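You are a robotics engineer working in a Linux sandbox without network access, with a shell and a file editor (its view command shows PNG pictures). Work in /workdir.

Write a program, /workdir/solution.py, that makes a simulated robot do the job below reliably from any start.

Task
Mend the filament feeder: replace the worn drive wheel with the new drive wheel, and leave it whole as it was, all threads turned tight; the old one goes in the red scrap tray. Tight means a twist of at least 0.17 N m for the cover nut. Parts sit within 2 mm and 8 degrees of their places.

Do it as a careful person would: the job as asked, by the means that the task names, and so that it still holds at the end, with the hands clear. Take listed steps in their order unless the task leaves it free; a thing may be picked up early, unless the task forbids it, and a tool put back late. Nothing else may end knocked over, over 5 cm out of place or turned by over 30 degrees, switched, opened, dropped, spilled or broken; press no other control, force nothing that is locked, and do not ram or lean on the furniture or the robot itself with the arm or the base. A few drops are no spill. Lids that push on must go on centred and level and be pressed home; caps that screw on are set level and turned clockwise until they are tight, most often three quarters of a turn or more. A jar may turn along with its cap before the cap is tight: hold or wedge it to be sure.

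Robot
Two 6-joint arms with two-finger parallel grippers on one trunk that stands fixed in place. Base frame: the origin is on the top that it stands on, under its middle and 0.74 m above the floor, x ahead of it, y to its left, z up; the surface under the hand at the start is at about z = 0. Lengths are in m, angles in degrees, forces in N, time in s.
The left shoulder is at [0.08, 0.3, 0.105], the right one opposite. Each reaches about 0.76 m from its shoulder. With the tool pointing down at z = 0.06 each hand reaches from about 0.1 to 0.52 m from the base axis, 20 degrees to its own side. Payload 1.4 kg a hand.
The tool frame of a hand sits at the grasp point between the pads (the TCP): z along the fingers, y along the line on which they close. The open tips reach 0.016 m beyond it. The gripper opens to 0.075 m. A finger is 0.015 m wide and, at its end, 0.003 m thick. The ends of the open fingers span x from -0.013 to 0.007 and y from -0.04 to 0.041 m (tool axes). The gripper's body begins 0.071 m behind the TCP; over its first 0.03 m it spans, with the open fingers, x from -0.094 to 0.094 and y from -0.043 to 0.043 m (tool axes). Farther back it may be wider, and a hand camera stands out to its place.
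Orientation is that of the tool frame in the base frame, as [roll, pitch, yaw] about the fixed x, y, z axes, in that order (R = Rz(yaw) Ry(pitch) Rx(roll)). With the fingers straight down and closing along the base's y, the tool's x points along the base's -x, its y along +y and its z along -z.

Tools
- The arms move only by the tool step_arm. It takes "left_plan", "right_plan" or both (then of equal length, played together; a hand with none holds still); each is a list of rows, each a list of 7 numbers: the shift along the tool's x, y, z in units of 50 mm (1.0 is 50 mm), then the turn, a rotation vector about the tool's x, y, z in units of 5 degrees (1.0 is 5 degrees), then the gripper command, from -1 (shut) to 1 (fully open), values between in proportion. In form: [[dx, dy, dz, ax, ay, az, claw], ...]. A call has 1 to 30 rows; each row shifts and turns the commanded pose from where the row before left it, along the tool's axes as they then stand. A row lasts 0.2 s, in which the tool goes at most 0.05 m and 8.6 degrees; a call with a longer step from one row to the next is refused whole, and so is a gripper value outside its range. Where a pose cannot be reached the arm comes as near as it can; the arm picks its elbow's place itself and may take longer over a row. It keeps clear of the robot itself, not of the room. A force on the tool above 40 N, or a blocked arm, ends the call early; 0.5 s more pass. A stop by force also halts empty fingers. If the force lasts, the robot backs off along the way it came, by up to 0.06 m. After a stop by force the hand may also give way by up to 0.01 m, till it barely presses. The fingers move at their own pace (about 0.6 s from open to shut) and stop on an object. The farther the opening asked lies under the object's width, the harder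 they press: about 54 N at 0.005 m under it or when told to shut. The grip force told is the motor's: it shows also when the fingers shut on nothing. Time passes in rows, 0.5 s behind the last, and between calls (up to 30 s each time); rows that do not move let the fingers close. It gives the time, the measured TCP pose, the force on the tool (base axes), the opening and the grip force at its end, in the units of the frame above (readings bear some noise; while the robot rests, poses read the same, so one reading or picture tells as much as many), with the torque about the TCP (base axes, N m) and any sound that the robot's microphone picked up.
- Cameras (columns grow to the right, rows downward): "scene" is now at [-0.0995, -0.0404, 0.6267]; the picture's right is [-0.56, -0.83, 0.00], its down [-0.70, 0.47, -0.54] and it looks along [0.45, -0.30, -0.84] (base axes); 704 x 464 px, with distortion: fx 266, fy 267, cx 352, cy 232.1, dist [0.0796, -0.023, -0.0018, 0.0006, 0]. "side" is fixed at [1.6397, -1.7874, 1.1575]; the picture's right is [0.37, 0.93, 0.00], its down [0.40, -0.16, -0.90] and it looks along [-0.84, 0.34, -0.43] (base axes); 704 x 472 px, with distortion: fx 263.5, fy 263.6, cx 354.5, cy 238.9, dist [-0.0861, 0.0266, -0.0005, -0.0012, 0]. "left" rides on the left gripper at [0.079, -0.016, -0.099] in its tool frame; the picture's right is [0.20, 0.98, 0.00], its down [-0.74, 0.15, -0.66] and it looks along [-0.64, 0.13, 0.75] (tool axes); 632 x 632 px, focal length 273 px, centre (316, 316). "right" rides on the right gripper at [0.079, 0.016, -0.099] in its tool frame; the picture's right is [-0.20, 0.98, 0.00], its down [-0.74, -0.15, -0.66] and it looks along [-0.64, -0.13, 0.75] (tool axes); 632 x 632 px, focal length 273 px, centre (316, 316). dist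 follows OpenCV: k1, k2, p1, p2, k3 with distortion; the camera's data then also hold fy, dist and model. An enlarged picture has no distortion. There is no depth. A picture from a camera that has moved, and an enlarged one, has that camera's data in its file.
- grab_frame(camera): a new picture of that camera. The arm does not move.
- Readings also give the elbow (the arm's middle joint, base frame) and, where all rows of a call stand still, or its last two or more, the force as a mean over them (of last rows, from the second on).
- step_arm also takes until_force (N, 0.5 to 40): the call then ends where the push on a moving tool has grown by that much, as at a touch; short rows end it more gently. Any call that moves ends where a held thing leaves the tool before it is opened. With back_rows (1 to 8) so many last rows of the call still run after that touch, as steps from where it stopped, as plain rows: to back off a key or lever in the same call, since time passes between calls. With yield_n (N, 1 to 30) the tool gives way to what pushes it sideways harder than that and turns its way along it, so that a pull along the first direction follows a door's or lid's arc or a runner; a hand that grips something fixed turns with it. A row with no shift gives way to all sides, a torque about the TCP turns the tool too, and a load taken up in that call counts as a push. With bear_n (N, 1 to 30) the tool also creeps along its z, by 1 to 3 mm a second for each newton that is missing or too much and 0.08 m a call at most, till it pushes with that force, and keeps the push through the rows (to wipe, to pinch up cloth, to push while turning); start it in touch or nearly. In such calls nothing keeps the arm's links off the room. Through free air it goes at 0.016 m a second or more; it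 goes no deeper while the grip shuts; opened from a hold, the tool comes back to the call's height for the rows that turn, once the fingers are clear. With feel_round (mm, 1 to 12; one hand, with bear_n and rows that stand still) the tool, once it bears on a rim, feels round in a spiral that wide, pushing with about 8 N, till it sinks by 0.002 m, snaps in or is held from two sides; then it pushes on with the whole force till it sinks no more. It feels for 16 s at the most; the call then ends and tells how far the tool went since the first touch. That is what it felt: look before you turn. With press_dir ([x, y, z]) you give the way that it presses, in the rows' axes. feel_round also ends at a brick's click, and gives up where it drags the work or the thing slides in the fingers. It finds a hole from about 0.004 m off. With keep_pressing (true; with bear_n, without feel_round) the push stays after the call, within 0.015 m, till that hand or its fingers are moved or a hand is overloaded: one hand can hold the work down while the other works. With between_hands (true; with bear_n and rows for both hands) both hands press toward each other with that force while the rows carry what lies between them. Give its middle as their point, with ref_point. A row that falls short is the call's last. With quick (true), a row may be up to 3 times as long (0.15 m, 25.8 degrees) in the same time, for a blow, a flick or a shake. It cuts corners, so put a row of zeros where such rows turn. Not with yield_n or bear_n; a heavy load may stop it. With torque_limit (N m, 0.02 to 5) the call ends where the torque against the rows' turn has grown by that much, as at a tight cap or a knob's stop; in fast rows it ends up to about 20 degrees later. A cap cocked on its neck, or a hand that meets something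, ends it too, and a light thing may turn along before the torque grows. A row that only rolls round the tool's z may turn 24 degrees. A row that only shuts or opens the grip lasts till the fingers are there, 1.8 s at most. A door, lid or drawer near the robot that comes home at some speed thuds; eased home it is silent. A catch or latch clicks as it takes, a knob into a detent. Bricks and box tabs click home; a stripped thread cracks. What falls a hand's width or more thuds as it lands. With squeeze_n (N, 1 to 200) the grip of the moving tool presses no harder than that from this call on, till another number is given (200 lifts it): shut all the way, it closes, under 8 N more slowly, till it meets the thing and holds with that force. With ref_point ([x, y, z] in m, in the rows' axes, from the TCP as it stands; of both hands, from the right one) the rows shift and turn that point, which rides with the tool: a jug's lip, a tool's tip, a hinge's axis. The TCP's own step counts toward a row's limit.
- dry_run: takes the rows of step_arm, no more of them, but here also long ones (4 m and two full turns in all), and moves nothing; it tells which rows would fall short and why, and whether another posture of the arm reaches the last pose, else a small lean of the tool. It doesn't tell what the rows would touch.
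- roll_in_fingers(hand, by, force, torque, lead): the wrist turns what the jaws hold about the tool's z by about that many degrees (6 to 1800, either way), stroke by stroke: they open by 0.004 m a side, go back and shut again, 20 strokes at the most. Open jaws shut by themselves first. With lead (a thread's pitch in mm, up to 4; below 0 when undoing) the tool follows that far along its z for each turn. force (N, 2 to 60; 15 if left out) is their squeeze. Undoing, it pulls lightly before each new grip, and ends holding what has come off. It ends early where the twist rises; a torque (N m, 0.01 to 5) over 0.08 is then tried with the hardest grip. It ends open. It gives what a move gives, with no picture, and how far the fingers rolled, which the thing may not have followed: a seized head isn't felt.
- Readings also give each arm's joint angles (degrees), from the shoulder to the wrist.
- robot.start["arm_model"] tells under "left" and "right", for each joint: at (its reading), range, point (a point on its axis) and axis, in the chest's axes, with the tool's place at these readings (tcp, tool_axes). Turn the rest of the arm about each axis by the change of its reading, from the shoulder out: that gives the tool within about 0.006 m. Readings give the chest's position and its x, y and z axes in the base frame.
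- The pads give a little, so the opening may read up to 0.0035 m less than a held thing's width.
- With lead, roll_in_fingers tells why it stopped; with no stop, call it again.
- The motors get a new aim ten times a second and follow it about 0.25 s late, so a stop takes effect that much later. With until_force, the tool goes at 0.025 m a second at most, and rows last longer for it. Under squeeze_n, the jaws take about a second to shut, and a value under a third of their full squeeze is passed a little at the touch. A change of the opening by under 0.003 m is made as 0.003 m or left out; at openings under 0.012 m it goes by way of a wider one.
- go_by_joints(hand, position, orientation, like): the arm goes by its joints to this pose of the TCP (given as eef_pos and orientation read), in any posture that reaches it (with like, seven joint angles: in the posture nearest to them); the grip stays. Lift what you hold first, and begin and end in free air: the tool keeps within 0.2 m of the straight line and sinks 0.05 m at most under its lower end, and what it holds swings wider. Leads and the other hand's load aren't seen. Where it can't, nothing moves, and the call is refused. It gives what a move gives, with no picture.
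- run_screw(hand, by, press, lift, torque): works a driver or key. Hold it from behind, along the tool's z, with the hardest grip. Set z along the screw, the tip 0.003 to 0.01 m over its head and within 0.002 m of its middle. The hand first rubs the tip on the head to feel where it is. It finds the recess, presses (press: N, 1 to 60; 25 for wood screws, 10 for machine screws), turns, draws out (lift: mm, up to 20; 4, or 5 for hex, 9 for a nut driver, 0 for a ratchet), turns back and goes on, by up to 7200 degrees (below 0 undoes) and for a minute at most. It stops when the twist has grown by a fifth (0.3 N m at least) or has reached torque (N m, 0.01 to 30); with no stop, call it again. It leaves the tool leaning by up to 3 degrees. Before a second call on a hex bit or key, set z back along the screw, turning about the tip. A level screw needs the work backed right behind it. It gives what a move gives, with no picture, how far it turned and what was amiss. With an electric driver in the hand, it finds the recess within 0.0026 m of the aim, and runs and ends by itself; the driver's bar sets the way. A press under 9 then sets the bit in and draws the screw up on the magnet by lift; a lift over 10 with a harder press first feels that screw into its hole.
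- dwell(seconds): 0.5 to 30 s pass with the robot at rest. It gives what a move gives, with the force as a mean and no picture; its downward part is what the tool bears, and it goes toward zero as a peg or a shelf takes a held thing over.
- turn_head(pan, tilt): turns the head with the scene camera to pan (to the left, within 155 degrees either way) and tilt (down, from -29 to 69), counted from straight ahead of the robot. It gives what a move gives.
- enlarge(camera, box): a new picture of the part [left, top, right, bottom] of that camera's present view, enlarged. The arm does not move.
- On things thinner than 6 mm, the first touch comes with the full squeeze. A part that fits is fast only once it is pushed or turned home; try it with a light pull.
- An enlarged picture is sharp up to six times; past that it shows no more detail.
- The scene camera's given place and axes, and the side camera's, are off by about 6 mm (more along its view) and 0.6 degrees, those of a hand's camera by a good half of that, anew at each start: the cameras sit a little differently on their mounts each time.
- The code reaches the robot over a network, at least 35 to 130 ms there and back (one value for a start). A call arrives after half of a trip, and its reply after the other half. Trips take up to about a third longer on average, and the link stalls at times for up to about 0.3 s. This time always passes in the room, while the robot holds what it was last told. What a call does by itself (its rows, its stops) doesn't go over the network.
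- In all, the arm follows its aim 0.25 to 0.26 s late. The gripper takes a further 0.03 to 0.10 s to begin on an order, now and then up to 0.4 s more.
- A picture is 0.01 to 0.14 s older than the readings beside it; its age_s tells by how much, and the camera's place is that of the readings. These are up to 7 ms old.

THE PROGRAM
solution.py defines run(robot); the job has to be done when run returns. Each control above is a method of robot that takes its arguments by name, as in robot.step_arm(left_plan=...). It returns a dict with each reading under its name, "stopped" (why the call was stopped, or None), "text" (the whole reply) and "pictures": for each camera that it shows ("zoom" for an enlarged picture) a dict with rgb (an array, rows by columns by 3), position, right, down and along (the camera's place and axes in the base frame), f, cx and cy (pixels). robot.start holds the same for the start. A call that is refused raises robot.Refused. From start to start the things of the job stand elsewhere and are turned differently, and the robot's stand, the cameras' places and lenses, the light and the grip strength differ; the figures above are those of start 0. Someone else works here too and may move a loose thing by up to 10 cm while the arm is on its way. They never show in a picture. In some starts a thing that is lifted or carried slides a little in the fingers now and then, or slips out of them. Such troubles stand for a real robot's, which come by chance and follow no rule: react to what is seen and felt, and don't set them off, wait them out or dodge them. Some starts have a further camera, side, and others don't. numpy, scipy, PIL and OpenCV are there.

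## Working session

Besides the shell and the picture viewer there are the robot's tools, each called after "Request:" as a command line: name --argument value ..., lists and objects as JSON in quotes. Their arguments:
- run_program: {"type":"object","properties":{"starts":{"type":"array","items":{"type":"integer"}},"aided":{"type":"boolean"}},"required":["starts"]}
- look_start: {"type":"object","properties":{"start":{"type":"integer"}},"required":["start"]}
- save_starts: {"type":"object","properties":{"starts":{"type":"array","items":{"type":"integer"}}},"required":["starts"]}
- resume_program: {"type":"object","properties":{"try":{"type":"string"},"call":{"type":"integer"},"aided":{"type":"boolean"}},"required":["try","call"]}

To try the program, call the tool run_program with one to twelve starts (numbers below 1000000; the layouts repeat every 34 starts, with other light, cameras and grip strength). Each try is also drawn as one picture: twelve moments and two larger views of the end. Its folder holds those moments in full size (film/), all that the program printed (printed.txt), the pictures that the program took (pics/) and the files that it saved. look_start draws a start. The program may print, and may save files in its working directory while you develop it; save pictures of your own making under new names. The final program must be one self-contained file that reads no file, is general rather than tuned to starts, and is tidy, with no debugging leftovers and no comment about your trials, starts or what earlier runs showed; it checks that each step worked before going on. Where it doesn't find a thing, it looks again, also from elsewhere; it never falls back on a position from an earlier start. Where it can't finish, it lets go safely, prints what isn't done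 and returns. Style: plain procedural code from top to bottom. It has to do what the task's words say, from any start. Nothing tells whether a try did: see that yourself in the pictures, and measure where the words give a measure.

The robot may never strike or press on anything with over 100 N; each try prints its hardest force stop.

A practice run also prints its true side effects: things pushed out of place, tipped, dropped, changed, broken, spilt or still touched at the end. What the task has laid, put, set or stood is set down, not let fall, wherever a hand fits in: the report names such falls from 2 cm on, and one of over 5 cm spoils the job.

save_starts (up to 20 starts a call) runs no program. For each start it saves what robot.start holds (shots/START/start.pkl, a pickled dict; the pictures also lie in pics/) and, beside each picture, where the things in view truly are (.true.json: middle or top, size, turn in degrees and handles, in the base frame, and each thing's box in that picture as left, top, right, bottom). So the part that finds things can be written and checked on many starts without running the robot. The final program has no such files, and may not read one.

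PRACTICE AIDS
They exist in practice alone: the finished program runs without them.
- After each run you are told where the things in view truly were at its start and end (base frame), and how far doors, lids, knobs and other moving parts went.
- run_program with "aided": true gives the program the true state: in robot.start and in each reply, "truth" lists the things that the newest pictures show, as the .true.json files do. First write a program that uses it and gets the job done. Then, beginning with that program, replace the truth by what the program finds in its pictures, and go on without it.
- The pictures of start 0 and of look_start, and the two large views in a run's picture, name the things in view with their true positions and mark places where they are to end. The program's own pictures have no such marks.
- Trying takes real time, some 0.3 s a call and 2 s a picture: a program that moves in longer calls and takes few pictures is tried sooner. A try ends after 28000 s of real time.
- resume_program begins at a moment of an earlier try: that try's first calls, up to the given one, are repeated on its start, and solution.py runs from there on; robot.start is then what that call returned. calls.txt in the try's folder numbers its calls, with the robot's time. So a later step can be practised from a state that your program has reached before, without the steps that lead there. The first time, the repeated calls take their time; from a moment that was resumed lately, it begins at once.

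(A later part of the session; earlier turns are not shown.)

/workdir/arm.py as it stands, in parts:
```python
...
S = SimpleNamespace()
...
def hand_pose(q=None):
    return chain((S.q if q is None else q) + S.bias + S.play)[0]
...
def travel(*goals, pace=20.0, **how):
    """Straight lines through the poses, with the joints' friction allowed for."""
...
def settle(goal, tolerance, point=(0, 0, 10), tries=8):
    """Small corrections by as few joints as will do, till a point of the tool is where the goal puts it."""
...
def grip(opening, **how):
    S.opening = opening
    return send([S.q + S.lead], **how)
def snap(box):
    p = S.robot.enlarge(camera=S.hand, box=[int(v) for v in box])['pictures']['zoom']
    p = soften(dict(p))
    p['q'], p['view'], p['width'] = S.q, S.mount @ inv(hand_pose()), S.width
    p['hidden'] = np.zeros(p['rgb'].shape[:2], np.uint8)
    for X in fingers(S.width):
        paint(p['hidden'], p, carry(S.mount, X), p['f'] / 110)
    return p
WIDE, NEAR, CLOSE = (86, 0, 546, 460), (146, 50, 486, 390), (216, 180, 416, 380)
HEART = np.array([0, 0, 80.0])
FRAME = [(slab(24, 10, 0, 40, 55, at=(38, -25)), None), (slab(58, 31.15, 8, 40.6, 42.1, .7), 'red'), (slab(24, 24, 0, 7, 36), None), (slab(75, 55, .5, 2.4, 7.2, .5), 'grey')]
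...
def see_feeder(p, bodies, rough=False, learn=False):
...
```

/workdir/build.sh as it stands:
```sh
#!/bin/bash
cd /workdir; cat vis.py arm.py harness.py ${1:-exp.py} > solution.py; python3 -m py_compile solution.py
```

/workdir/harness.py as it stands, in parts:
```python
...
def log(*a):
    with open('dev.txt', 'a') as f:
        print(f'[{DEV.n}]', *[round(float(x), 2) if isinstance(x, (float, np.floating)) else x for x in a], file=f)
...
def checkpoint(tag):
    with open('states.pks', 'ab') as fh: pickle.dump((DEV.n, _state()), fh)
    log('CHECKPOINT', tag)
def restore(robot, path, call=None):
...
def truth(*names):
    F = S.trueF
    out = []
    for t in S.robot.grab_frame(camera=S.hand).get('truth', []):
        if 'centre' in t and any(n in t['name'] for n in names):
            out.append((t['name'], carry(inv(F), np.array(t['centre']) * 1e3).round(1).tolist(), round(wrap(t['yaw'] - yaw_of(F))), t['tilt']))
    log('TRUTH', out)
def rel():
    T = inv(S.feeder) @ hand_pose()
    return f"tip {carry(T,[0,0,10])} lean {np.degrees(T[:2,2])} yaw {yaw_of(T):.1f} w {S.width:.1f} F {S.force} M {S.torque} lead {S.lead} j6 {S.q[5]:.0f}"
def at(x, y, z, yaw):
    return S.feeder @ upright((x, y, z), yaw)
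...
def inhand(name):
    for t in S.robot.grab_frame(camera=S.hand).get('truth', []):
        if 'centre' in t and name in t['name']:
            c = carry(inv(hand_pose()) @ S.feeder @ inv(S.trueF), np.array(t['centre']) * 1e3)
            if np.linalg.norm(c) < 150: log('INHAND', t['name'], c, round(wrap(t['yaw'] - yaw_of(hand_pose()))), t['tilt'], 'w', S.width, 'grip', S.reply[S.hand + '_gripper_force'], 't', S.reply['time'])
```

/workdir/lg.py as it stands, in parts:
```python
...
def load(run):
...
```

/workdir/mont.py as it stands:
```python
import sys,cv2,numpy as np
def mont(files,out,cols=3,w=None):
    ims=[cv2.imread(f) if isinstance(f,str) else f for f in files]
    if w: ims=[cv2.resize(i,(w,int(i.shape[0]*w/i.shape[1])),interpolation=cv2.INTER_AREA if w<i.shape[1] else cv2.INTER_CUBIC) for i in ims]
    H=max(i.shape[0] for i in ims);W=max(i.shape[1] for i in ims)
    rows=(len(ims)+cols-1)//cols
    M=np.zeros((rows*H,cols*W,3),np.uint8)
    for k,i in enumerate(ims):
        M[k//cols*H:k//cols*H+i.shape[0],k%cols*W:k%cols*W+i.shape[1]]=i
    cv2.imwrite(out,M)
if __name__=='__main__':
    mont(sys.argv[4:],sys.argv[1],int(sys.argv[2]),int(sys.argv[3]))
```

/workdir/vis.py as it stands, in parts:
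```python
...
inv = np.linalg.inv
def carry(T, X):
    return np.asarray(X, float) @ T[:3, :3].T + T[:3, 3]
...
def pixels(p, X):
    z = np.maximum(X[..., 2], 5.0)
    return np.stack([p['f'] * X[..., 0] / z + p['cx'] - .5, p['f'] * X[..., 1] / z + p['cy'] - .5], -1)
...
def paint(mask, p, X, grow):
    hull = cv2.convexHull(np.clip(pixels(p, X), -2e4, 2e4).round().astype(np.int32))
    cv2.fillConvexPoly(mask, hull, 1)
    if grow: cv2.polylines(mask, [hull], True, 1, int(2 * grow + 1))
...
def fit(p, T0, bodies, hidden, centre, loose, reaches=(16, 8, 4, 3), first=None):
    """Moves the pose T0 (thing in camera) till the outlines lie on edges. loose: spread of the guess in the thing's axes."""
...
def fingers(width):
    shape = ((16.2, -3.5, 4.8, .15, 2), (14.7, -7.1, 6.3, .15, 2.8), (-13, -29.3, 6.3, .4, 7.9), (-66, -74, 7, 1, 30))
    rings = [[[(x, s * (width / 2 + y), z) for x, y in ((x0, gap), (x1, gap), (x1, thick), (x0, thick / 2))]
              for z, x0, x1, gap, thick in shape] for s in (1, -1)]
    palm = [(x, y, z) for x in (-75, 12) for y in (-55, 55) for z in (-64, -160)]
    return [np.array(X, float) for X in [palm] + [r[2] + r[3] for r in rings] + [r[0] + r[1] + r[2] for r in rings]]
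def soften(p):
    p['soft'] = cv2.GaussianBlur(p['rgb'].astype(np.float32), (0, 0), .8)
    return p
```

Request:
resume_program --try "014_start8" --call 253 --aided true

```text
start 8: the program ran to its end; ended at 577 s after 15 calls; force stops 0; side effects: feeder cover is still touched; picture: runs/015_start8/film.png
truly, at the start (base frame, m): new drive wheel middle [0.178, -0.183, 0.009], turned 110.0 degrees; feeder cover middle [0.296, -0.142, 0.074], turned -81.0 degrees; cover nut middle [0.289, -0.097, 0.085], turned -81.0 degrees; cover nut middle [0.303, -0.188, 0.085], turned -81.0 degrees; feed knob middle [0.296, -0.142, 0.089], turned -81.0 degrees; worn drive wheel middle [0.296, -0.142, 0.051], turned -81.0 degrees; red scrap tray top [0.364, -0.352, 0.003], turned -87.0 degrees; red scrap tray middle [0.364, -0.352, 0.015], turned -87.0 degrees; masking tape middle [0.588, 0.429, 0.013], turned -81.0 degrees; leaflet middle [0.592, -0.117, 0.133], turned -79.0 degrees; notepad middle [0.713, -0.554, 0.004], turned 7.0 degrees
truly, at the end (base frame, m): new drive wheel middle [0.178, -0.183, 0.009], turned 110.0 degrees; ball bearing middle [0.296, -0.142, 0.065], turned -81.0 degrees; feeder cover middle [0.392, -0.127, 0.023], turned -81.0 degrees; cover nut middle [0.254, -0.02, 0.006], turned -61.0 degrees; cover nut middle [0.307, -0.01, 0.006], turned -27.0 degrees; feed knob middle [0.19, -0.091, 0.008], turned -80.0 degrees; worn drive wheel middle [0.296, -0.142, 0.051], turned -81.0 degrees; red scrap tray top [0.364, -0.352, 0.003], turned -87.0 degrees; leaflet middle [0.592, -0.117, 0.133], turned -79.0 degrees; red scrap tray middle [0.364, -0.352, 0.015], turned -87.0 degrees; masking tape middle [0.588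, 0.429, 0.013], turned -81.0 degrees
```

```bash
cd /workdir && cut -c1-150 runs/015_start8/dev.txt; head -3 runs/014_start8/calls.txt; tail -2 runs/014_start8/calls.txt
```

```text
[254] INHAND feeder cover [-0.32 -0.61 11.84] -180 0 w 43.1 grip 54.9 t 565.7
[256] INHAND feeder cover [ 0.75 -0.33 10.99] 180 0 w 43.1 grip 55.1 t 568.1
[258] INHAND feeder cover [ 0.43 -0.23 10.46] 180 1 w 43.1 grip 54.9 t 569.5
[260] INHAND feeder cover [ 0.01 -0.1  11.43] -180 0 w 43.1 grip 55.6 t 570.9
[262] INHAND feeder cover [ 0.38  0.   10.91] -180 0 w 43.1 grip 55.0 t 572.3
[264] INHAND feeder cover [-0.76  0.47 10.76] -180 0 w 43.1 grip 55.1 t 573.7
[266] INHAND feeder cover [ 0.15 -0.94 10.95] -180 0 w 43.1 grip 55.0 t 575.2
[268] INHAND feeder cover [ 0.02 -0.14 10.51] -180 0 w 43.1 grip 55.6 t 576.6
1 1.2 s step_arm
2 1.3 s enlarge
3 4.4 s step_arm
275 593.4 s step_arm
276 593.5 s enlarge
```

```bash
cd /workdir && cat > exp.py <<'EOF'
def run(robot):
    restore(robot, '014_start8', 253)
    inhand('feeder cover')
    for k in range(3):
        travel(at(0, 100, 125, -180)); inhand('feeder cover')
        travel(at(0, 100, 22.5, -180)); inhand('feeder cover'); truth('feeder cover')
EOF
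./build.sh
```

```text
(no output)
```

Request:
resume_program --try "014_start8" --call 253 --aided true

```text
start 8: the program ran to its end; ended at 581 s after 16 calls; force stops 0; side effects: feeder cover is still touched; picture: runs/016_start8/film.png
truly, at the start (base frame, m): new drive wheel middle [0.178, -0.183, 0.009], turned 110.0 degrees; feeder cover middle [0.296, -0.142, 0.074], turned -81.0 degrees; cover nut middle [0.289, -0.097, 0.085], turned -81.0 degrees; cover nut middle [0.303, -0.188, 0.085], turned -81.0 degrees; feed knob middle [0.296, -0.142, 0.089], turned -81.0 degrees; worn drive wheel middle [0.296, -0.142, 0.051], turned -81.0 degrees; red scrap tray top [0.364, -0.352, 0.003], turned -87.0 degrees; red scrap tray middle [0.364, -0.352, 0.015], turned -87.0 degrees; masking tape middle [0.588, 0.429, 0.013], turned -81.0 degrees; leaflet middle [0.592, -0.117, 0.133], turned -79.0 degrees; notepad middle [0.713, -0.554, 0.004], turned 7.0 degrees
truly, at the end (base frame, m): new drive wheel middle [0.178, -0.183, 0.009], turned 110.0 degrees; ball bearing middle [0.296, -0.142, 0.065], turned -81.0 degrees; feeder cover middle [0.391, -0.127, 0.011], turned -81.0 degrees; cover nut middle [0.254, -0.02, 0.006], turned -61.0 degrees; cover nut middle [0.307, -0.01, 0.006], turned -27.0 degrees; feed knob middle [0.19, -0.091, 0.008], turned -80.0 degrees; worn drive wheel middle [0.296, -0.142, 0.051], turned -81.0 degrees; red scrap tray top [0.364, -0.352, 0.003], turned -87.0 degrees; leaflet middle [0.592, -0.117, 0.133], turned -79.0 degrees; red scrap tray middle [0.364, -0.352, 0.015], turned -87.0 degrees; masking tape middle [0.588, 0.429, 0.013], turned -81.0 degrees
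```

```bash
cd /workdir && cut -c1-150 runs/016_start8/dev.txt
```

```text
[254] INHAND feeder cover [-0.32 -0.61 11.84] -180 0 w 43.1 grip 54.9 t 565.7
[256] INHAND feeder cover [ 0.62 -0.18 10.69] 180 0 w 43.1 grip 55.1 t 568.1
[258] INHAND feeder cover [ 0.24 -0.54 11.26] 180 0 w 43.1 grip 54.9 t 570.6
[259] TRUTH [('feeder cover', [-0.8, 97.3, 9.0], 0, 0)]
[261] INHAND feeder cover [-0.35 -0.46 11.1 ] 180 1 w 43.1 grip 54.8 t 573.2
[263] INHAND feeder cover [-0.41 -0.21 11.98] 180 0 w 43.1 grip 54.3 t 575.5
[264] TRUTH [('feeder cover', [-0.6, 98.3, 10.0], 0, 0)]
[266] INHAND feeder cover [-0.13 -0.5  10.9 ] 180 0 w 43.1 grip 55.2 t 578.1
[268] INHAND feeder cover [-0.32 -0.07 11.27] 180 0 w 43.1 grip 55.2 t 580.5
[269] TRUTH [('feeder cover', [0.0, 96.2, 11.0], 0, 0)]
```

```bash
cd /workdir && python3 -c "
from lg import *
L=load(14)
for e in L:
    if e['n']==265:
        for t in e['truth']: print(t)
" | cut -c1-330; cat dv.py; cat > exp.py <<'EOF'
def park(x, y, z, yaw, o):
    travel(at(x, y, 125, yaw)); travel(at(x, y, z + 6, yaw)); log(settle(at(x, y, z + 6, yaw), (2, 1.5, .6, 1.5)), rel())
    travel(at(x, y, z - 2, yaw), pace=3); log(rel())
    grip(o); travel(at(x, y, 60, yaw)); snap(CLOSE); truth('cover', 'bearing', 'worn'); travel(at(x, y, 125, yaw))
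def take(z, o, yaw, name):
    S.opening = o
    travel(at(0, 0, 115, yaw)); see_feeder(snap(NEAR), FRAME)
    settle(at(0, 0, 112, yaw), (.7, 1.5, .6, 1.5)); travel(at(0, 0, z + 12, yaw), pace=6); see_feeder(snap(NEAR), FRAME); snap(CLOSE)
    settle(at(0, 0, z + 12, yaw), (.7, 1.5, .6, 1.5)); travel(at(0, 0, z, yaw), pace=4)
    log(settle(at(0, 0, z, yaw), (.7, 1, .5, .8)), rel())
    grip(0, squeeze_n=20); log(rel()); inhand(name)
    travel(at(0, 0, 120, yaw), pace=4); log(rel()); inhand(name); snap(CLOSE)
def run(robot):
    restore(robot, '016_start8', 268)
    travel(at(0, 100, 14.5, -180), pace=3); log(rel())
    grip(58); travel(at(0, 100, 60, -180)); snap(NEAR); truth('feeder cover'); travel(at(0, 100, 125, -180))
    take(76.5, 40, -180, 'bearing'); park(0, -85, 16.5, -180, 40)
    checkpoint('bearing off')
    take(65, 40, -180, 'worn'); checkpoint('wheel held')
    park(215, 35, 28, -180, 40)
    S.opening = 75
    for yaw in (-180, -135, -90, -45, 0):
        travel(at(0, 0, 112, yaw)); see_feeder(snap(NEAR), FRAME); snap(CLOSE)
    checkpoint('open')
EOF
./build.sh
```

```text
{'name': 'new drive wheel', 'centre': [0.178, -0.183, 0.009], 'size': [0.03, 0.03, 0.018], 'yaw': 110.0, 'tilt': 0, 'foot_top_z': [0.0, 0.018]}
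{'name': 'ball bearing', 'centre': [0.296, -0.142, 0.065], 'size': [0.028, 0.028, 0.009], 'yaw': -81.0, 'tilt': 0, 'foot_top_z': [0.06, 0.069]}
{'name': 'feeder cover', 'centre': [0.463, -0.112, 0.004], 'size': [0.116, 0.044, 0.009], 'yaw': -76.0, 'tilt': 180, 'foot_top_z': [0.0, 0.009]}
{'name': 'cover nut', 'centre': [0.254, -0.02, 0.006], 'size': [0.024, 0.024, 0.012], 'yaw': -61.0, 'tilt': 0, 'foot_top_z': [0.0, 0.012]}
{'name': 'cover nut', 'centre': [0.307, -0.01, 0.006], 'size': [0.024, 0.024, 0.012], 'yaw': -27.0, 'tilt': 0, 'foot_top_z': [0.0, 0.012]}
{'name': 'feed knob', 'centre': [0.19, -0.091, 0.008], 'size': [0.032, 0.032, 0.016], 'yaw': -80.0, 'tilt': 0, 'foot_top_z': [0.0, 0.016]}
{'name': 'worn drive wheel', 'centre': [0.296, -0.142, 0.051], 'size': [0.03, 0.03, 0.018], 'yaw': -81.0, 'tilt': 0, 'foot_top_z': [0.042, 0.06]}
{'name': 'red scrap tray', 'top': [0.364, -0.352, 0.003], 'size': [0.134, 0.094], 'yaw': -87.0}
{'name': 'leaflet', 'centre': [0.592, -0.117, 0.133], 'size': [0.42, 0.193, 0.265], 'yaw': -79.0, 'tilt': 0, 'foot_top_z': [0.0, 0.265]}
{'name': 'red scrap tray', 'centre': [0.364, -0.352, 0.015], 'size': [0.15, 0.11, 0.03], 'yaw': -87.0, 'tilt': 0, 'foot_top_z': [0.0, 0.03]}
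{'name': 'masking tape', 'centre': [0.588, 0.429, 0.013], 'size': [0.112, 0.112, 0.025], 'yaw': -81.0, 'tilt': 0, 'foot_top_z': [0.0, 0.025]}
from vis import *
import pickle
from mont import mont
np.set_printoptions(suppress=True,linewidth=200,precision=2)
def load(run):
    L=pickle.load(open(run+'/log.pkl','rb'));out=[]
    for n,d in enumerate(L):
        if 'cam' in d and 'file' in d:
            p=dict(d['cam']);p['rgb']=cv2.imread(run+'/'+d['file'])[...,::-1].copy();soften(p)
            h=min(('left','right'),key=lambda h:np.linalg.norm(p['position']-d[h+'_eef_pos']))
            p['tool']=frame(Rot.from_euler('xyz',d[h+'_orientation'],degrees=True).as_matrix(),np.array(d[h+'_eef_pos'])*1e3)
            p['C']=camera_pose(p);p['w']=d[h+'_grip_width']*1e3;p['d']=d;p['n']=n;p['h']=h;p['tag']=d['tag']
            out.append(p)
    return L,out
def fmask(p,grow=3.5):
    m=np.zeros(p['rgb'].shape[:2],np.uint8)
    for X in fingers(p['w']): paint(m,p,carry(inv(p['C'])@p['tool'],X),grow*p['f']/130)
    return m
def draw(p,T,bodies,hid,info=None,im=None):
    if im is None:
        im=p['rgb'][...,::-1].copy()
        cs,_=cv2.findContours(hid,cv2.RETR_LIST,cv2.CHAIN_APPROX_NONE);cv2.drawContours(im,cs,-1,(255,0,255),1)
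    for P,n,c,b in visible(p,T,bodies,hid):
        for u in pixels(p,P).round().astype(int): im[u[1],u[0]]=(0,255,0)
    if info is not None and 'uv' in info:
        for u,g in zip(info['uv'].round().astype(int),info['good']):
            if not g: cv2.circle(im,tuple(int(x) for x in u),1,(0,255,255),-1)
    return im
def hull_dist(p,X,uv):
    h=pixels(p,X);i=cv2.convexHull(h.astype(np.float32),returnPoints=False)[:,0];a=h[i];s=np.roll(a,-1,0)-a
    l=np.linalg.norm(s,axis=1);k=l>1e-2;a=a[k];n=np.c_[s[k,1],-s[k,0]]/l[k,None];n*=np.sign(np.sum(n*(a-a.mean(0)),1))[:,None]
    return (uv@n.T-np.sum(n*a,1)).max(1)
def shape_cal(views,make,par,free,centre,loose,iters=6,reaches=(6,4,3),sig=2.0):
    # views: dicts with p,T,hid
    names=list(free);par0=dict(par)
    for it in range(iters):
        B=make(par);Bs=[make(dict(par,**{k:par[k]+.02})) for k in names]
        H=np.eye(len(names))/sig**2;g=np.array([par[k]-par0[k] for k in names])/sig**2;sh=[];al=[]
        for v in views:
            p=v['p'];T,info=fit(p,v['T'],B,v['hid'],centre,loose,reaches);v['T']=T;v['info']=info
            if not info['count']: continue
            sh.append(info['share'])
            def res(B,T): return np.hstack([hull_dist(p,carry(T,B[b][0]),info['uv'][info['body']==b]) for b in np.unique(info['body'])])
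            r=res(B,T);w=np.minimum(info['score'],.5)/(1+(r/1.2)**2)**2;al.append(r)
            Js=np.array([(res(b,T)-r)/.02 for b in Bs]).T
            Jp=np.array([(res(B,T@frame(turn(d[3:]),d[:3]))-r)/.01 for d in np.eye(6)*.01]).T
            A=Jp.T@(Jp*w[:,None])+np.eye(6)*1e-3;Bm=Js.T@(Jp*w[:,None])
            H+=Js.T@(Js*w[:,None])-Bm@inv(A)@Bm.T;g+=Js.T@(w*r)-Bm@inv(A)@(Jp.T@(w*r))
        d=-np.linalg.solve(H,g)
        for k,x in zip(names,d): par[k]+=x
        print(it,np.mean(sh).round(3),np.min(sh).round(2),np.median(np.abs(np.hstack(al))).round(3),{k:round(float(par[k]),2) for k in names} if it in(0,iters-1) else '')
    print('sd',dict(zip(names,np.sqrt(np.diag(inv(H))).round(2).tolist())))
    return par
def truthF(L):
    t=[t for t in L[0]['truth'] if t['name']=='feeder cover'][0]
    return flat(t['centre'][0]*1e3,t['centre'][1]*1e3,0,t['yaw'])
```

Request:
resume_program --try "016_start8" --call 268 --aided true

```text
start 8: the program ran to its end; ended at 671 s after 78 calls; force stops 0; side effects: none; picture: runs/017_start8/film.png
truly, at the start (base frame, m): new drive wheel middle [0.178, -0.183, 0.009], turned 110.0 degrees; feeder cover middle [0.296, -0.142, 0.074], turned -81.0 degrees; cover nut middle [0.289, -0.097, 0.085], turned -81.0 degrees; cover nut middle [0.303, -0.188, 0.085], turned -81.0 degrees; feed knob middle [0.296, -0.142, 0.089], turned -81.0 degrees; worn drive wheel middle [0.296, -0.142, 0.051], turned -81.0 degrees; red scrap tray top [0.364, -0.352, 0.003], turned -87.0 degrees; red scrap tray middle [0.364, -0.352, 0.015], turned -87.0 degrees; masking tape middle [0.588, 0.429, 0.013], turned -81.0 degrees; leaflet middle [0.592, -0.117, 0.133], turned -79.0 degrees; notepad middle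 [0.713, -0.554, 0.004], turned 7.0 degrees
truly, at the end (base frame, m): new drive wheel middle [0.176, -0.183, 0.009], turned 110.0 degrees; ball bearing middle [0.211, -0.157, 0.005], turned -81.0 degrees; feeder cover middle [0.392, -0.122, 0.004], turned -81.0 degrees; cover nut middle [0.254, -0.02, 0.006], turned -61.0 degrees; cover nut middle [0.307, -0.01, 0.006], turned -27.0 degrees; feed knob middle [0.19, -0.091, 0.008], turned -80.0 degrees; worn drive wheel middle [0.361, -0.346, 0.013], turned -81.0 degrees; red scrap tray top [0.364, -0.352, 0.003], turned -87.0 degrees; red scrap tray middle [0.364, -0.352, 0.015], turned -87.0 degrees; masking tape middle [0.588, 0.429, 0.013], turned -81.0 degrees; leaflet middle [0.592, -0.117, 0.133], turned -79.0 degrees
```

```bash
cd /workdir && cut -c1-150 runs/017_start8/dev.txt; ls runs/017_start8/*.png | xargs -n1 basename | tr '\n' ' '
```

```text
[269] tip [-4.05 98.26 10.55] lean [-1.36  0.26] yaw -179.6 w 42.9 F [ 0.2 -0.7  5.9] M [0.26 0.14 0.02] lead [-0.21  1.92  0.49 -0.88  1.67  0.79] j6
[273] TRUTH [('feeder cover', [-4.7, 97.9, 4.0], 0, 0)]
[276] feeder 0.96 353 [0.23 0.36 0.38 0.06 0.3  0.  ] play [ 0.14 -0.02 -0.01  0.17  0.18  0.26]
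[280] feeder 0.84 334 [-1.7  -0.2  -0.79 -0.09 -1.21  0.12] play [-0.63 -0.16  0.07  0.1  -0.6  -0.44]
[289] True tip [-0.08 -0.42 66.2 ] lean [0.09 0.16] yaw 179.7 w 40.1 F [2.6 0.1 0.1] M [ 0.01  0.03 -0.01] lead [-0.02 -1.01  0.05 -0.05  0.    0.44] 
[290] tip [-0.04  0.03 67.99] lean [-0.    0.46] yaw 179.6 w 27.0 F [ 1.2 -1.   0.1] M [ 0.04 -0.04 -0.02] lead [ 0.01 -0.7   0.14 -0.13  0.    0.36] 
[291] INHAND ball bearing [-0.04 -0.05 12.99] -179 0 w 27.0 grip 16.1 t 604.9
[292] tip [ 1.46 -1.41 93.83] lean [ 0.94 -1.07] yaw 179.7 w 26.8 F [ -1.    0.5 -12.3] M [ 0.04 -0.05  0.03] lead [-0.2  -1.02 -3.52  2.85 -0.61 -0.7
[293] INHAND ball bearing [ 1.55  1.5  14.78] -179 0 w 26.8 grip 16.9 t 608.3
[298] True tip [  0.79 -84.71  12.26] lean [ 0.1  -0.08] yaw -180.0 w 26.8 F [-0.1 -0.5 -0.8] M [ 0.    0.   -0.06] lead [ 0.14 -0.02 -1.16  0.06  0.0
[299] tip [  0.66 -87.02   8.27] lean [ 0.29 -0.38] yaw -179.8 w 26.8 F [ 0.5 -2.6  8.9] M [-0.09  0.06  0.02] lead [ 0.12  1.39  1.37 -2.22 -0.12  0.
[303] TRUTH [('ball bearing', [1.5, -86.3, 5.0], 0, 0), ('feeder cover', [-4.7, 97.9, 4.0], 0, 0), ('cover nut', [-127.1, -22.4, 6.0], 20, 0), ('cover
[304] CHECKPOINT bearing off
[306] feeder 0.88 328 [ 0.57  0.74  0.4  -0.07 -0.07 -0.29] play [-0.09 -0.09  0.02  0.17 -0.22 -0.23]
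[311] feeder 0.87 354 [ 0.09 -0.12 -0.25 -0.2   0.14  0.15] play [ 0.03 -0.14 -0.    0.17 -0.04  0.04]
[316] True tip [-0.3  -0.48 54.57] lean [0.42 0.08] yaw 179.9 w 39.7 F [0.4 0.  1.3] M [ 0.01  0.01 -0.01] lead [-0.13  0.71  0.05 -0.03  0.48 -0.01] 
[317] tip [ 0.13 -0.5  52.87] lean [ 0.51 -0.22] yaw 179.8 w 29.1 F [-0.6  0.1  0.8] M [0.   0.01 0.02] lead [-0.05  0.36  0.02  0.04  0.48 -0.01] j6 
[318] INHAND worn drive wheel [ 0.14  0.51 11.87] -179 0 w 29.1 grip 17.3 t 636.1
[319] tip [  0.41  -1.07 105.24] lean [ 0.5  -0.74] yaw -180.0 w 29.1 F [-1.5 -0.3 -1.4] M [ 0.   -0.01  0.  ] lead [-0.16 -1.08 -1.41  0.76 -0.37 -0.
[320] INHAND worn drive wheel [ 0.58  0.11 12.23] -180 1 w 29.1 grip 16.9 t 640.3
[321] CHECKPOINT wheel held
[325] True tip [214.39  35.4   23.79] lean [0.12 0.24] yaw -179.8 w 29.1 F [ 1.  -1.  -1.2] M [ 0.   -0.06  0.02] lead [-0.12 -1.43  0.08  0.52 -0.1  
[326] tip [213.8   33.55  14.88] lean [-0.19 -0.45] yaw -179.9 w 29.1 F [-0.1 -0.3  2.7] M [ 0.    0.01 -0.03] lead [-0.27  0.77  0.63 -0.88 -0.03  0.
[330] TRUTH [('feeder cover', [-4.7, 97.9, 4.0], 0, 0), ('cover nut', [-127.1, -22.4, 6.0], 20, 0), ('cover nut', [-128.7, 31.5, 6.0], 54, 0), ('worn 
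[333] feeder 0.9 338 [-0.58 -0.42  0.28 -0.04  0.09  0.16] play [-0.07 -0.07 -0.01  0.14  0.02  0.09]
[336] feeder 0.95 366 [ 0.13 -0.92  0.31 -0.14 -0.13  0.02] play [-0.13 -0.02 -0.01 -0.07 -0.03  0.05]
[339] feeder 0.87 270 [-0.17 -0.37 -0.09 -0.08 -0.15  0.03] play [-0.18 -0.03 -0.03 -0.12 -0.06  0.04]
[342] feeder 0.94 332 [-0.5   0.79  0.63  0.21  0.05  0.  ] play [-0.18  0.05  0.06 -0.03 -0.05  0.06]
[345] feeder 0.94 346 [ 0.01  0.85  0.35 -0.19 -0.16 -0.03] play [-0.11  0.    0.18 -0.07 -0.08  0.1 ]
[346] CHECKPOINT open
c272.png c273.png c276.png c280.png c281.png c291.png c293.png c294.png c302.png c303.png c306.png c311.png c312.png c318.png c320.png c321.png c329.png c330.png c333.png c334.png c336.png c337.png c339.png c340.png c342.png c343.png c345.png c346.png film.png 
```

```bash
cd /workdir && python3 mont.py v/a.png 3 520 runs/017_start8/c{281,294,321,334,340,346}.png; python3 -c "
from lg import *
L=load(17)
for e in L:
    if e['n'] in (281,280): print(e['cam'])
import cv2; print(cv2.imread('runs/017_start8/c281.png').shape,cv2.imread('runs/017_start8/c280.png').shape)
"
```

```text
{'position': array([ 0.3 , -0.07,  0.19]), 'right': array([ 1.  , -0.09, -0.02]), 'down': array([-0.05, -0.78,  0.62]), 'along': array([-0.07, -0.62, -0.79]), 'f': 507.6, 'cx': 316.0, 'cy': 494.4, 'age_s': 0.108}
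{'position': array([ 0.3 , -0.07,  0.19]), 'right': array([ 1.  , -0.09, -0.02]), 'down': array([-0.05, -0.78,  0.62]), 'along': array([-0.07, -0.61, -0.79]), 'f': 863.0, 'cx': 316.0, 'cy': 429.8, 'age_s': 0.094}
(632, 632, 3) (632, 632, 3)
```

View /workdir/v/a.png

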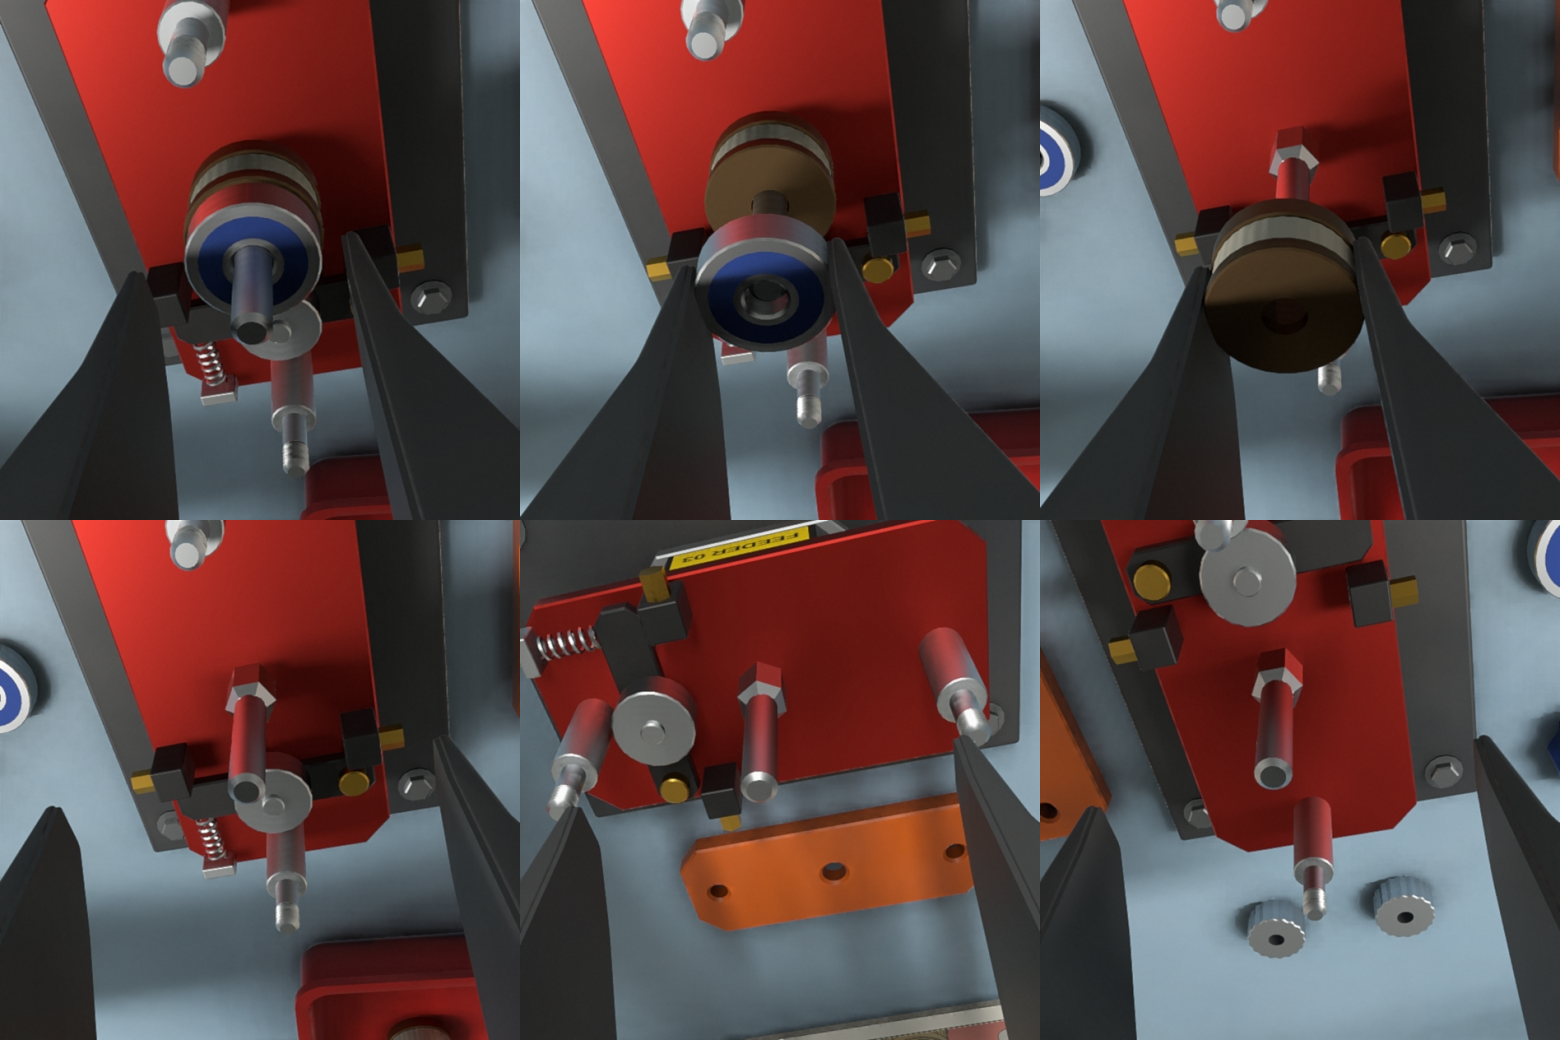

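```bash
cd /workdir && cat > dw.py <<'EOF'
import os
os.chdir('/workdir')
exec(open('vis.py').read()+'\n'+open('arm.py').read())
from lg import load
from mont import mont
def log(*a): print(*a)
_L={}
def pic(run,n):
    if run not in _L: _L[run]=load(run)
    e=[e for e in _L[run] if e['n']==n][0]
    vars(S).update(e['S'])
    p=dict(e['cam']); p['rgb']=cv2.imread(e['dir']+'/'+e['file'])[...,::-1].copy(); soften(p); p['e']=e
    p['q'], p['view'], p['width'] = S.q, S.mount @ inv(hand_pose()), S.width
    p['hidden'] = np.zeros(p['rgb'].shape[:2], np.uint8)
    for X in fingers(S.width): paint(p['hidden'], p, carry(S.mount, X), p['f'] / 110)
    return p
def ring(r,z,at=(0,0),n=40):
    a=np.arange(n)*2*np.pi/n
    return np.c_[at[0]+r*np.cos(a),at[1]+r*np.sin(a),np.full(n,z)]
def crop(p,T,centre,half,pts,k=5):
    c=pixels(p,carry(T,centre)); x0,y0=(c-half).round().astype(int)
    im=cv2.warpAffine(p['rgb'][...,::-1].copy(),np.array([[k,0,-x0*k+(k-1)/2],[0,k,-y0*k+(k-1)/2]],float),(2*half*k,2*half*k),flags=cv2.INTER_CUBIC)
    for X in pts:
        for u in (pixels(p,carry(T,X))-(x0,y0))*k+(k-1)/2: cv2.circle(im,tuple(int(round(v)) for v in u),1,(0,255,0),-1)
    return im
def sheet(ims,cols,w,out='v/a.png'):
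    ims=[cv2.resize(i,(w,w*i.shape[0]//i.shape[1]),interpolation=cv2.INTER_AREA) for i in ims]
    h=max(i.shape[0] for i in ims); ims=[np.pad(i,((0,h-i.shape[0]),(0,0),(0,0))) for i in ims]
    ims+= [np.zeros_like(ims[0])]*(-len(ims)%cols)
    cv2.imwrite(out,np.vstack([np.hstack(ims[i:i+cols]) for i in range(0,len(ims),cols)]))
EOF
cat > t8.py <<'EOF'
exec(open('dw.py').read())
ims=[]
for n in (333,339,345):
    p=pic(17,n); g=p['view']@S.feeder
    T,info=fit(p,g,FRAME,p['hidden'],HEART,[2,2,2,.5,.5,.5]); print(info['share'],info['x'],info['spread'])
    p=pic(17,n+1)
    pts=[ring(2.8,91,n=20),ring(4,89.8,n=20),ring(4,52,n=12),ring(5.77,50,n=12),ring(5.77,42,n=12)]
    for x in (46,-46): pts+=[ring(2,87,(x,0),12),ring(3,86,(x,0),16),ring(5,70,(x,0),20),ring(5,42,(x,0),20)]
    pts+=[ring(10,57,(26.5,0))]
    ims+=[crop(p,T,(0,0,70),100,pts,3),crop(p,T,(-46 if n>333 else 46,0,70),75,pts,4)]
sheet(ims[0::2]+ims[1::2],3,500)
EOF
python3 t8.py
```

```text
0.9546666666666667 [-0.19 -0.37  0.28 -0.09  0.39  0.14] [0.11 0.14 0.18 0.12 0.1  0.06]
0.8681672025723473 [-0.17 -0.37 -0.09 -0.08 -0.15  0.03] [0.2  0.15 0.18 0.12 0.13 0.06]
0.940379403794038 [ 0.    0.85  0.35 -0.18 -0.16 -0.03] [0.13 0.15 0.14 0.12 0.11 0.05]
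```

View /workdir/v/a.png

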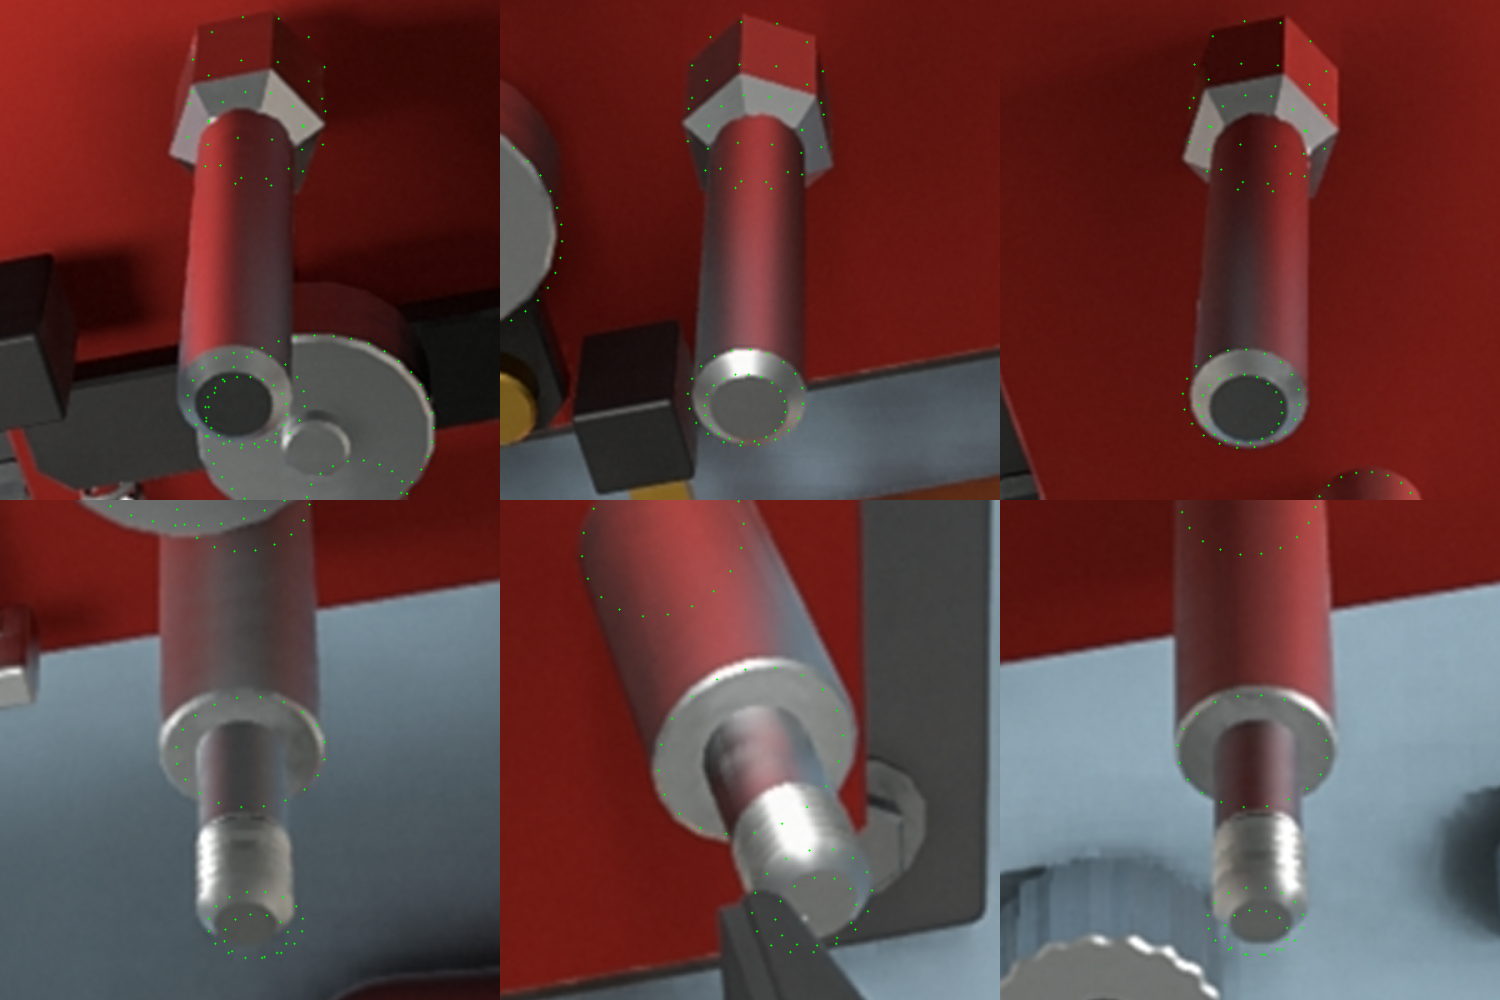

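```bash
cd /workdir
cat > exp.py <<'EOF'
def run(robot):
    restore(robot, '017_start8', 346)
    w = carry(inv(S.trueF), (176, -183, 0))
    for x, y, h, d, yaw, name in ((w[0], w[1], 18, 30, -20, 'new'), (-67, -96.7, 16, 32, -10, 'knob'), (-127.1, -22.4, 12, 24, -45, 'nut'), (-128.7, 31.5, 12, 24, 30, 'nut'), (1.5, -86.3, 9, 28, 30, 'bearing'), (-4.7, 97.9, 9, 44, 0, 'feeder cover')):
        S.opening = d + 14
        travel(at(x, y, 125, yaw)); travel(at(x, y, h + 24, yaw)); settle(at(x, y, h + 24, yaw), (1, 2, .6, 1.5)); snap(NEAR if d > 40 else CLOSE); log(name, rel())
        travel(at(x, y, 18, yaw), pace=5); settle(at(x, y, 18, yaw), (1, .7, .6, 1.5)); snap(NEAR if d > 40 else CLOSE); log(rel())
        grip(0); log(rel())
        travel(at(x, y, 60, yaw)); snap(NEAR if d > 40 else CLOSE); inhand(name)
        travel(at(x, y, 24, yaw)); settle(at(x, y, 24, yaw), (2, 1.5, .6, 1.5)); travel(at(x, y, 16, yaw), pace=3); grip(d + 14)
        travel(at(x, y, 125, yaw))
    checkpoint('x')
EOF
./build.sh
```

```text
(no output)
```

Request:
resume_program --try "017_start8" --call 346 --aided true

```text
start 8: the program ran to its end; ended at 802 s after 104 calls; force stops 0; side effects: none; picture: runs/018_start8/film.png
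truly, at the start (base frame, m): new drive wheel middle [0.178, -0.183, 0.009], turned 110.0 degrees; feeder cover middle [0.296, -0.142, 0.074], turned -81.0 degrees; cover nut middle [0.289, -0.097, 0.085], turned -81.0 degrees; cover nut middle [0.303, -0.188, 0.085], turned -81.0 degrees; feed knob middle [0.296, -0.142, 0.089], turned -81.0 degrees; worn drive wheel middle [0.296, -0.142, 0.051], turned -81.0 degrees; red scrap tray top [0.364, -0.352, 0.003], turned -87.0 degrees; red scrap tray middle [0.364, -0.352, 0.015], turned -87.0 degrees; masking tape middle [0.588, 0.429, 0.013], turned -81.0 degrees; leaflet middle [0.592, -0.117, 0.133], turned -79.0 degrees; notepad middle [0.713, -0.554, 0.004], turned 7.0 degrees
truly, at the end (base frame, m): new drive wheel middle [0.178, -0.186, 0.009], turned 120.0 degrees; ball bearing middle [0.211, -0.156, 0.005], turned -81.0 degrees; feeder cover middle [0.392, -0.122, 0.004], turned -81.0 degrees; cover nut middle [0.191, 0.032, 0.006], turned -65.0 degrees; cover nut middle [0.307, -0.009, 0.006], turned -26.0 degrees; feed knob middle [0.191, -0.092, 0.008], turned -81.0 degrees; worn drive wheel middle [0.361, -0.346, 0.013], turned -81.0 degrees; red scrap tray top [0.364, -0.352, 0.003], turned -87.0 degrees; leaflet middle [0.592, -0.117, 0.133], turned -79.0 degrees; masking tape middle [0.588, 0.429, 0.013], turned -81.0 degrees; red scrap tray middle [0.364, -0.352, 0.015], turned -87.0 degrees
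```

```bash
cd /workdir && cut -c1-120 runs/018_start8/dev.txt; ls runs/018_start8/*.png | xargs -n1 basename | tr '\n' ' '
```

```text
[350] new tip [  21.51 -124.98   32.06] lean [ 0.15 -0.36] yaw -20.2 w 44.1 F [-1.2  0.2 -0.9] M [-0.05  0.02 -0.03] lea
[353] tip [  21.46 -124.94    7.69] lean [-0.09 -0.16] yaw -20.1 w 44.1 F [ 0.2 -0.2  0.2] M [-0.01  0.    0.01] lead [-
[354] tip [  21.14 -124.89    7.39] lean [-0.19 -0.13] yaw -20.1 w 29.3 F [0.6 1.2 0.2] M [ 0.   -0.01 -0.01] lead [-0.3
[357] INHAND new drive wheel [ 1.55 -0.29  8.59] -149 1 w 29.3 grip 16.1 t 683.1
[365] knob tip [-67.19 -97.13  28.5 ] lean [-0.13  0.17] yaw -10.0 w 44.3 F [-0.2  1.2  1.2] M [-0.03  0.   -0.02] lead 
[370] tip [-66.45 -97.18   8.24] lean [ 0.03 -0.08] yaw -9.9 w 44.3 F [1.1 2.3 0. ] M [-0.04  0.03 -0.01] lead [-0.46 -0
[371] tip [-66.74 -96.22   9.33] lean [-0.24  0.08] yaw -10.1 w 31.2 F [ 1.3  1.  -0.2] M [0.02 0.03 0.  ] lead [-0.29 -
[374] INHAND feed knob [-0.34 -1.86 11.24] 10 0 w 31.2 grip 16.4 t 703.8
[384] nut tip [-127.62  -21.69   24.96] lean [0.04 0.19] yaw -45.0 w 37.4 F [ 0.2  0.4 -0.5] M [ 0.    0.01 -0.02] lead 
[386] tip [-127.16  -22.29    8.64] lean [0.18 0.04] yaw -45.1 w 37.4 F [-0.7 -0.3  1. ] M [-0.02 -0.01  0.  ] lead [-0.
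[387] tip [-127.3   -23.14    7.09] lean [ 0.03 -0.24] yaw -45.1 w 0.0 F [-0.5  0.4  1. ] M [-0.03  0.03 -0.01] lead [-0
[390] INHAND cover nut [-4.52 81.66 54.13] 61 0 w 0.0 grip 21.5 t 724.5
[390] INHAND cover nut [-39.01 -36.79  53.65] 99 0 w 0.0 grip 21.5 t 724.5
[399] nut tip [-129.46   31.57   26.7 ] lean [0.03 0.15] yaw 30.0 w 38.0 F [0.8 0.2 0.5] M [ 0.03 -0.02 -0.02] lead [-0.
[402] tip [-128.67   30.54    8.08] lean [0.2  0.04] yaw 29.6 w 38.0 F [-0.6 -1.3 -0.9] M [ 0.    0.   -0.01] lead [-0.0
[403] tip [-129.53   31.69    8.99] lean [0.1  0.22] yaw 29.6 w 23.2 F [-0.4 -0.8 -0.2] M [0.01 0.02 0.03] lead [-0.04  
[406] INHAND cover nut [-104.71   63.29   53.53] -14 0 w 23.2 grip 16.4 t 745.7
[406] INHAND cover nut [-0.48  0.26 13.65] 25 1 w 23.2 grip 16.4 t 745.7
[418] bearing tip [  0.71 -86.2   23.5 ] lean [-0.3   0.15] yaw 29.9 w 42.2 F [-0.3 -0.5 -0.3] M [0.04 0.01 0.01] lead [
[422] tip [  1.01 -86.35   8.07] lean [-0.1   0.01] yaw 30.3 w 42.2 F [ 0.8  1.2 -0.1] M [ 0.04 -0.02 -0.04] lead [ 0.02
[423] tip [  1.16 -86.77   7.97] lean [ 0.03 -0.03] yaw 30.3 w 27.0 F [ 0.2 -0.4  0.1] M [ 0.03 -0.01 -0.05] lead [-0.09
[426] INHAND ball bearing [-0.65 -0.02 14.07] -30 0 w 27.0 grip 16.7 t 770.1
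[435] feeder cover tip [-4.93 98.2  21.11] lean [0.18 0.23] yaw -0.0 w 58.0 F [-0.4 -0.1 -0.9] M [ 0.01 -0.02 -0.03] lea
[441] tip [-4.81 97.82  8.53] lean [-0.22  0.04] yaw -0.2 w 58.0 F [-1.1 -0.5  0.2] M [ 0.   -0.03 -0.02] lead [-0.29 -0
[442] tip [-4.74 97.61  8.53] lean [-0.22  0.04] yaw -0.2 w 43.5 F [ 0.   0.6 -0.9] M [-0.02  0.01 -0.01] lead [-0.3   0
[445] INHAND feeder cover [ 0.11  0.36 14.98] 0 0 w 43.5 grip 16.4 t 793.8
[450] CHECKPOINT x
c350.png c353.png c356.png c357.png c365.png c370.png c373.png c374.png c384.png c386.png c389.png c390.png c399.png c402.png c405.png c406.png c418.png c422.png c425.png c426.png c435.png c441.png c444.png c445.png film.png 
```

```bash
cd /workdir && python3 mont.py v/a.png 5 320 runs/018_start8/c{350,365,399,418,435,353,370,402,422,441,356,373,405,425,444,384,386}.png runs/014_start8/c272.png runs/014_start8/c132.png runs/014_start8/c232.png
```

```text
(no output)
```

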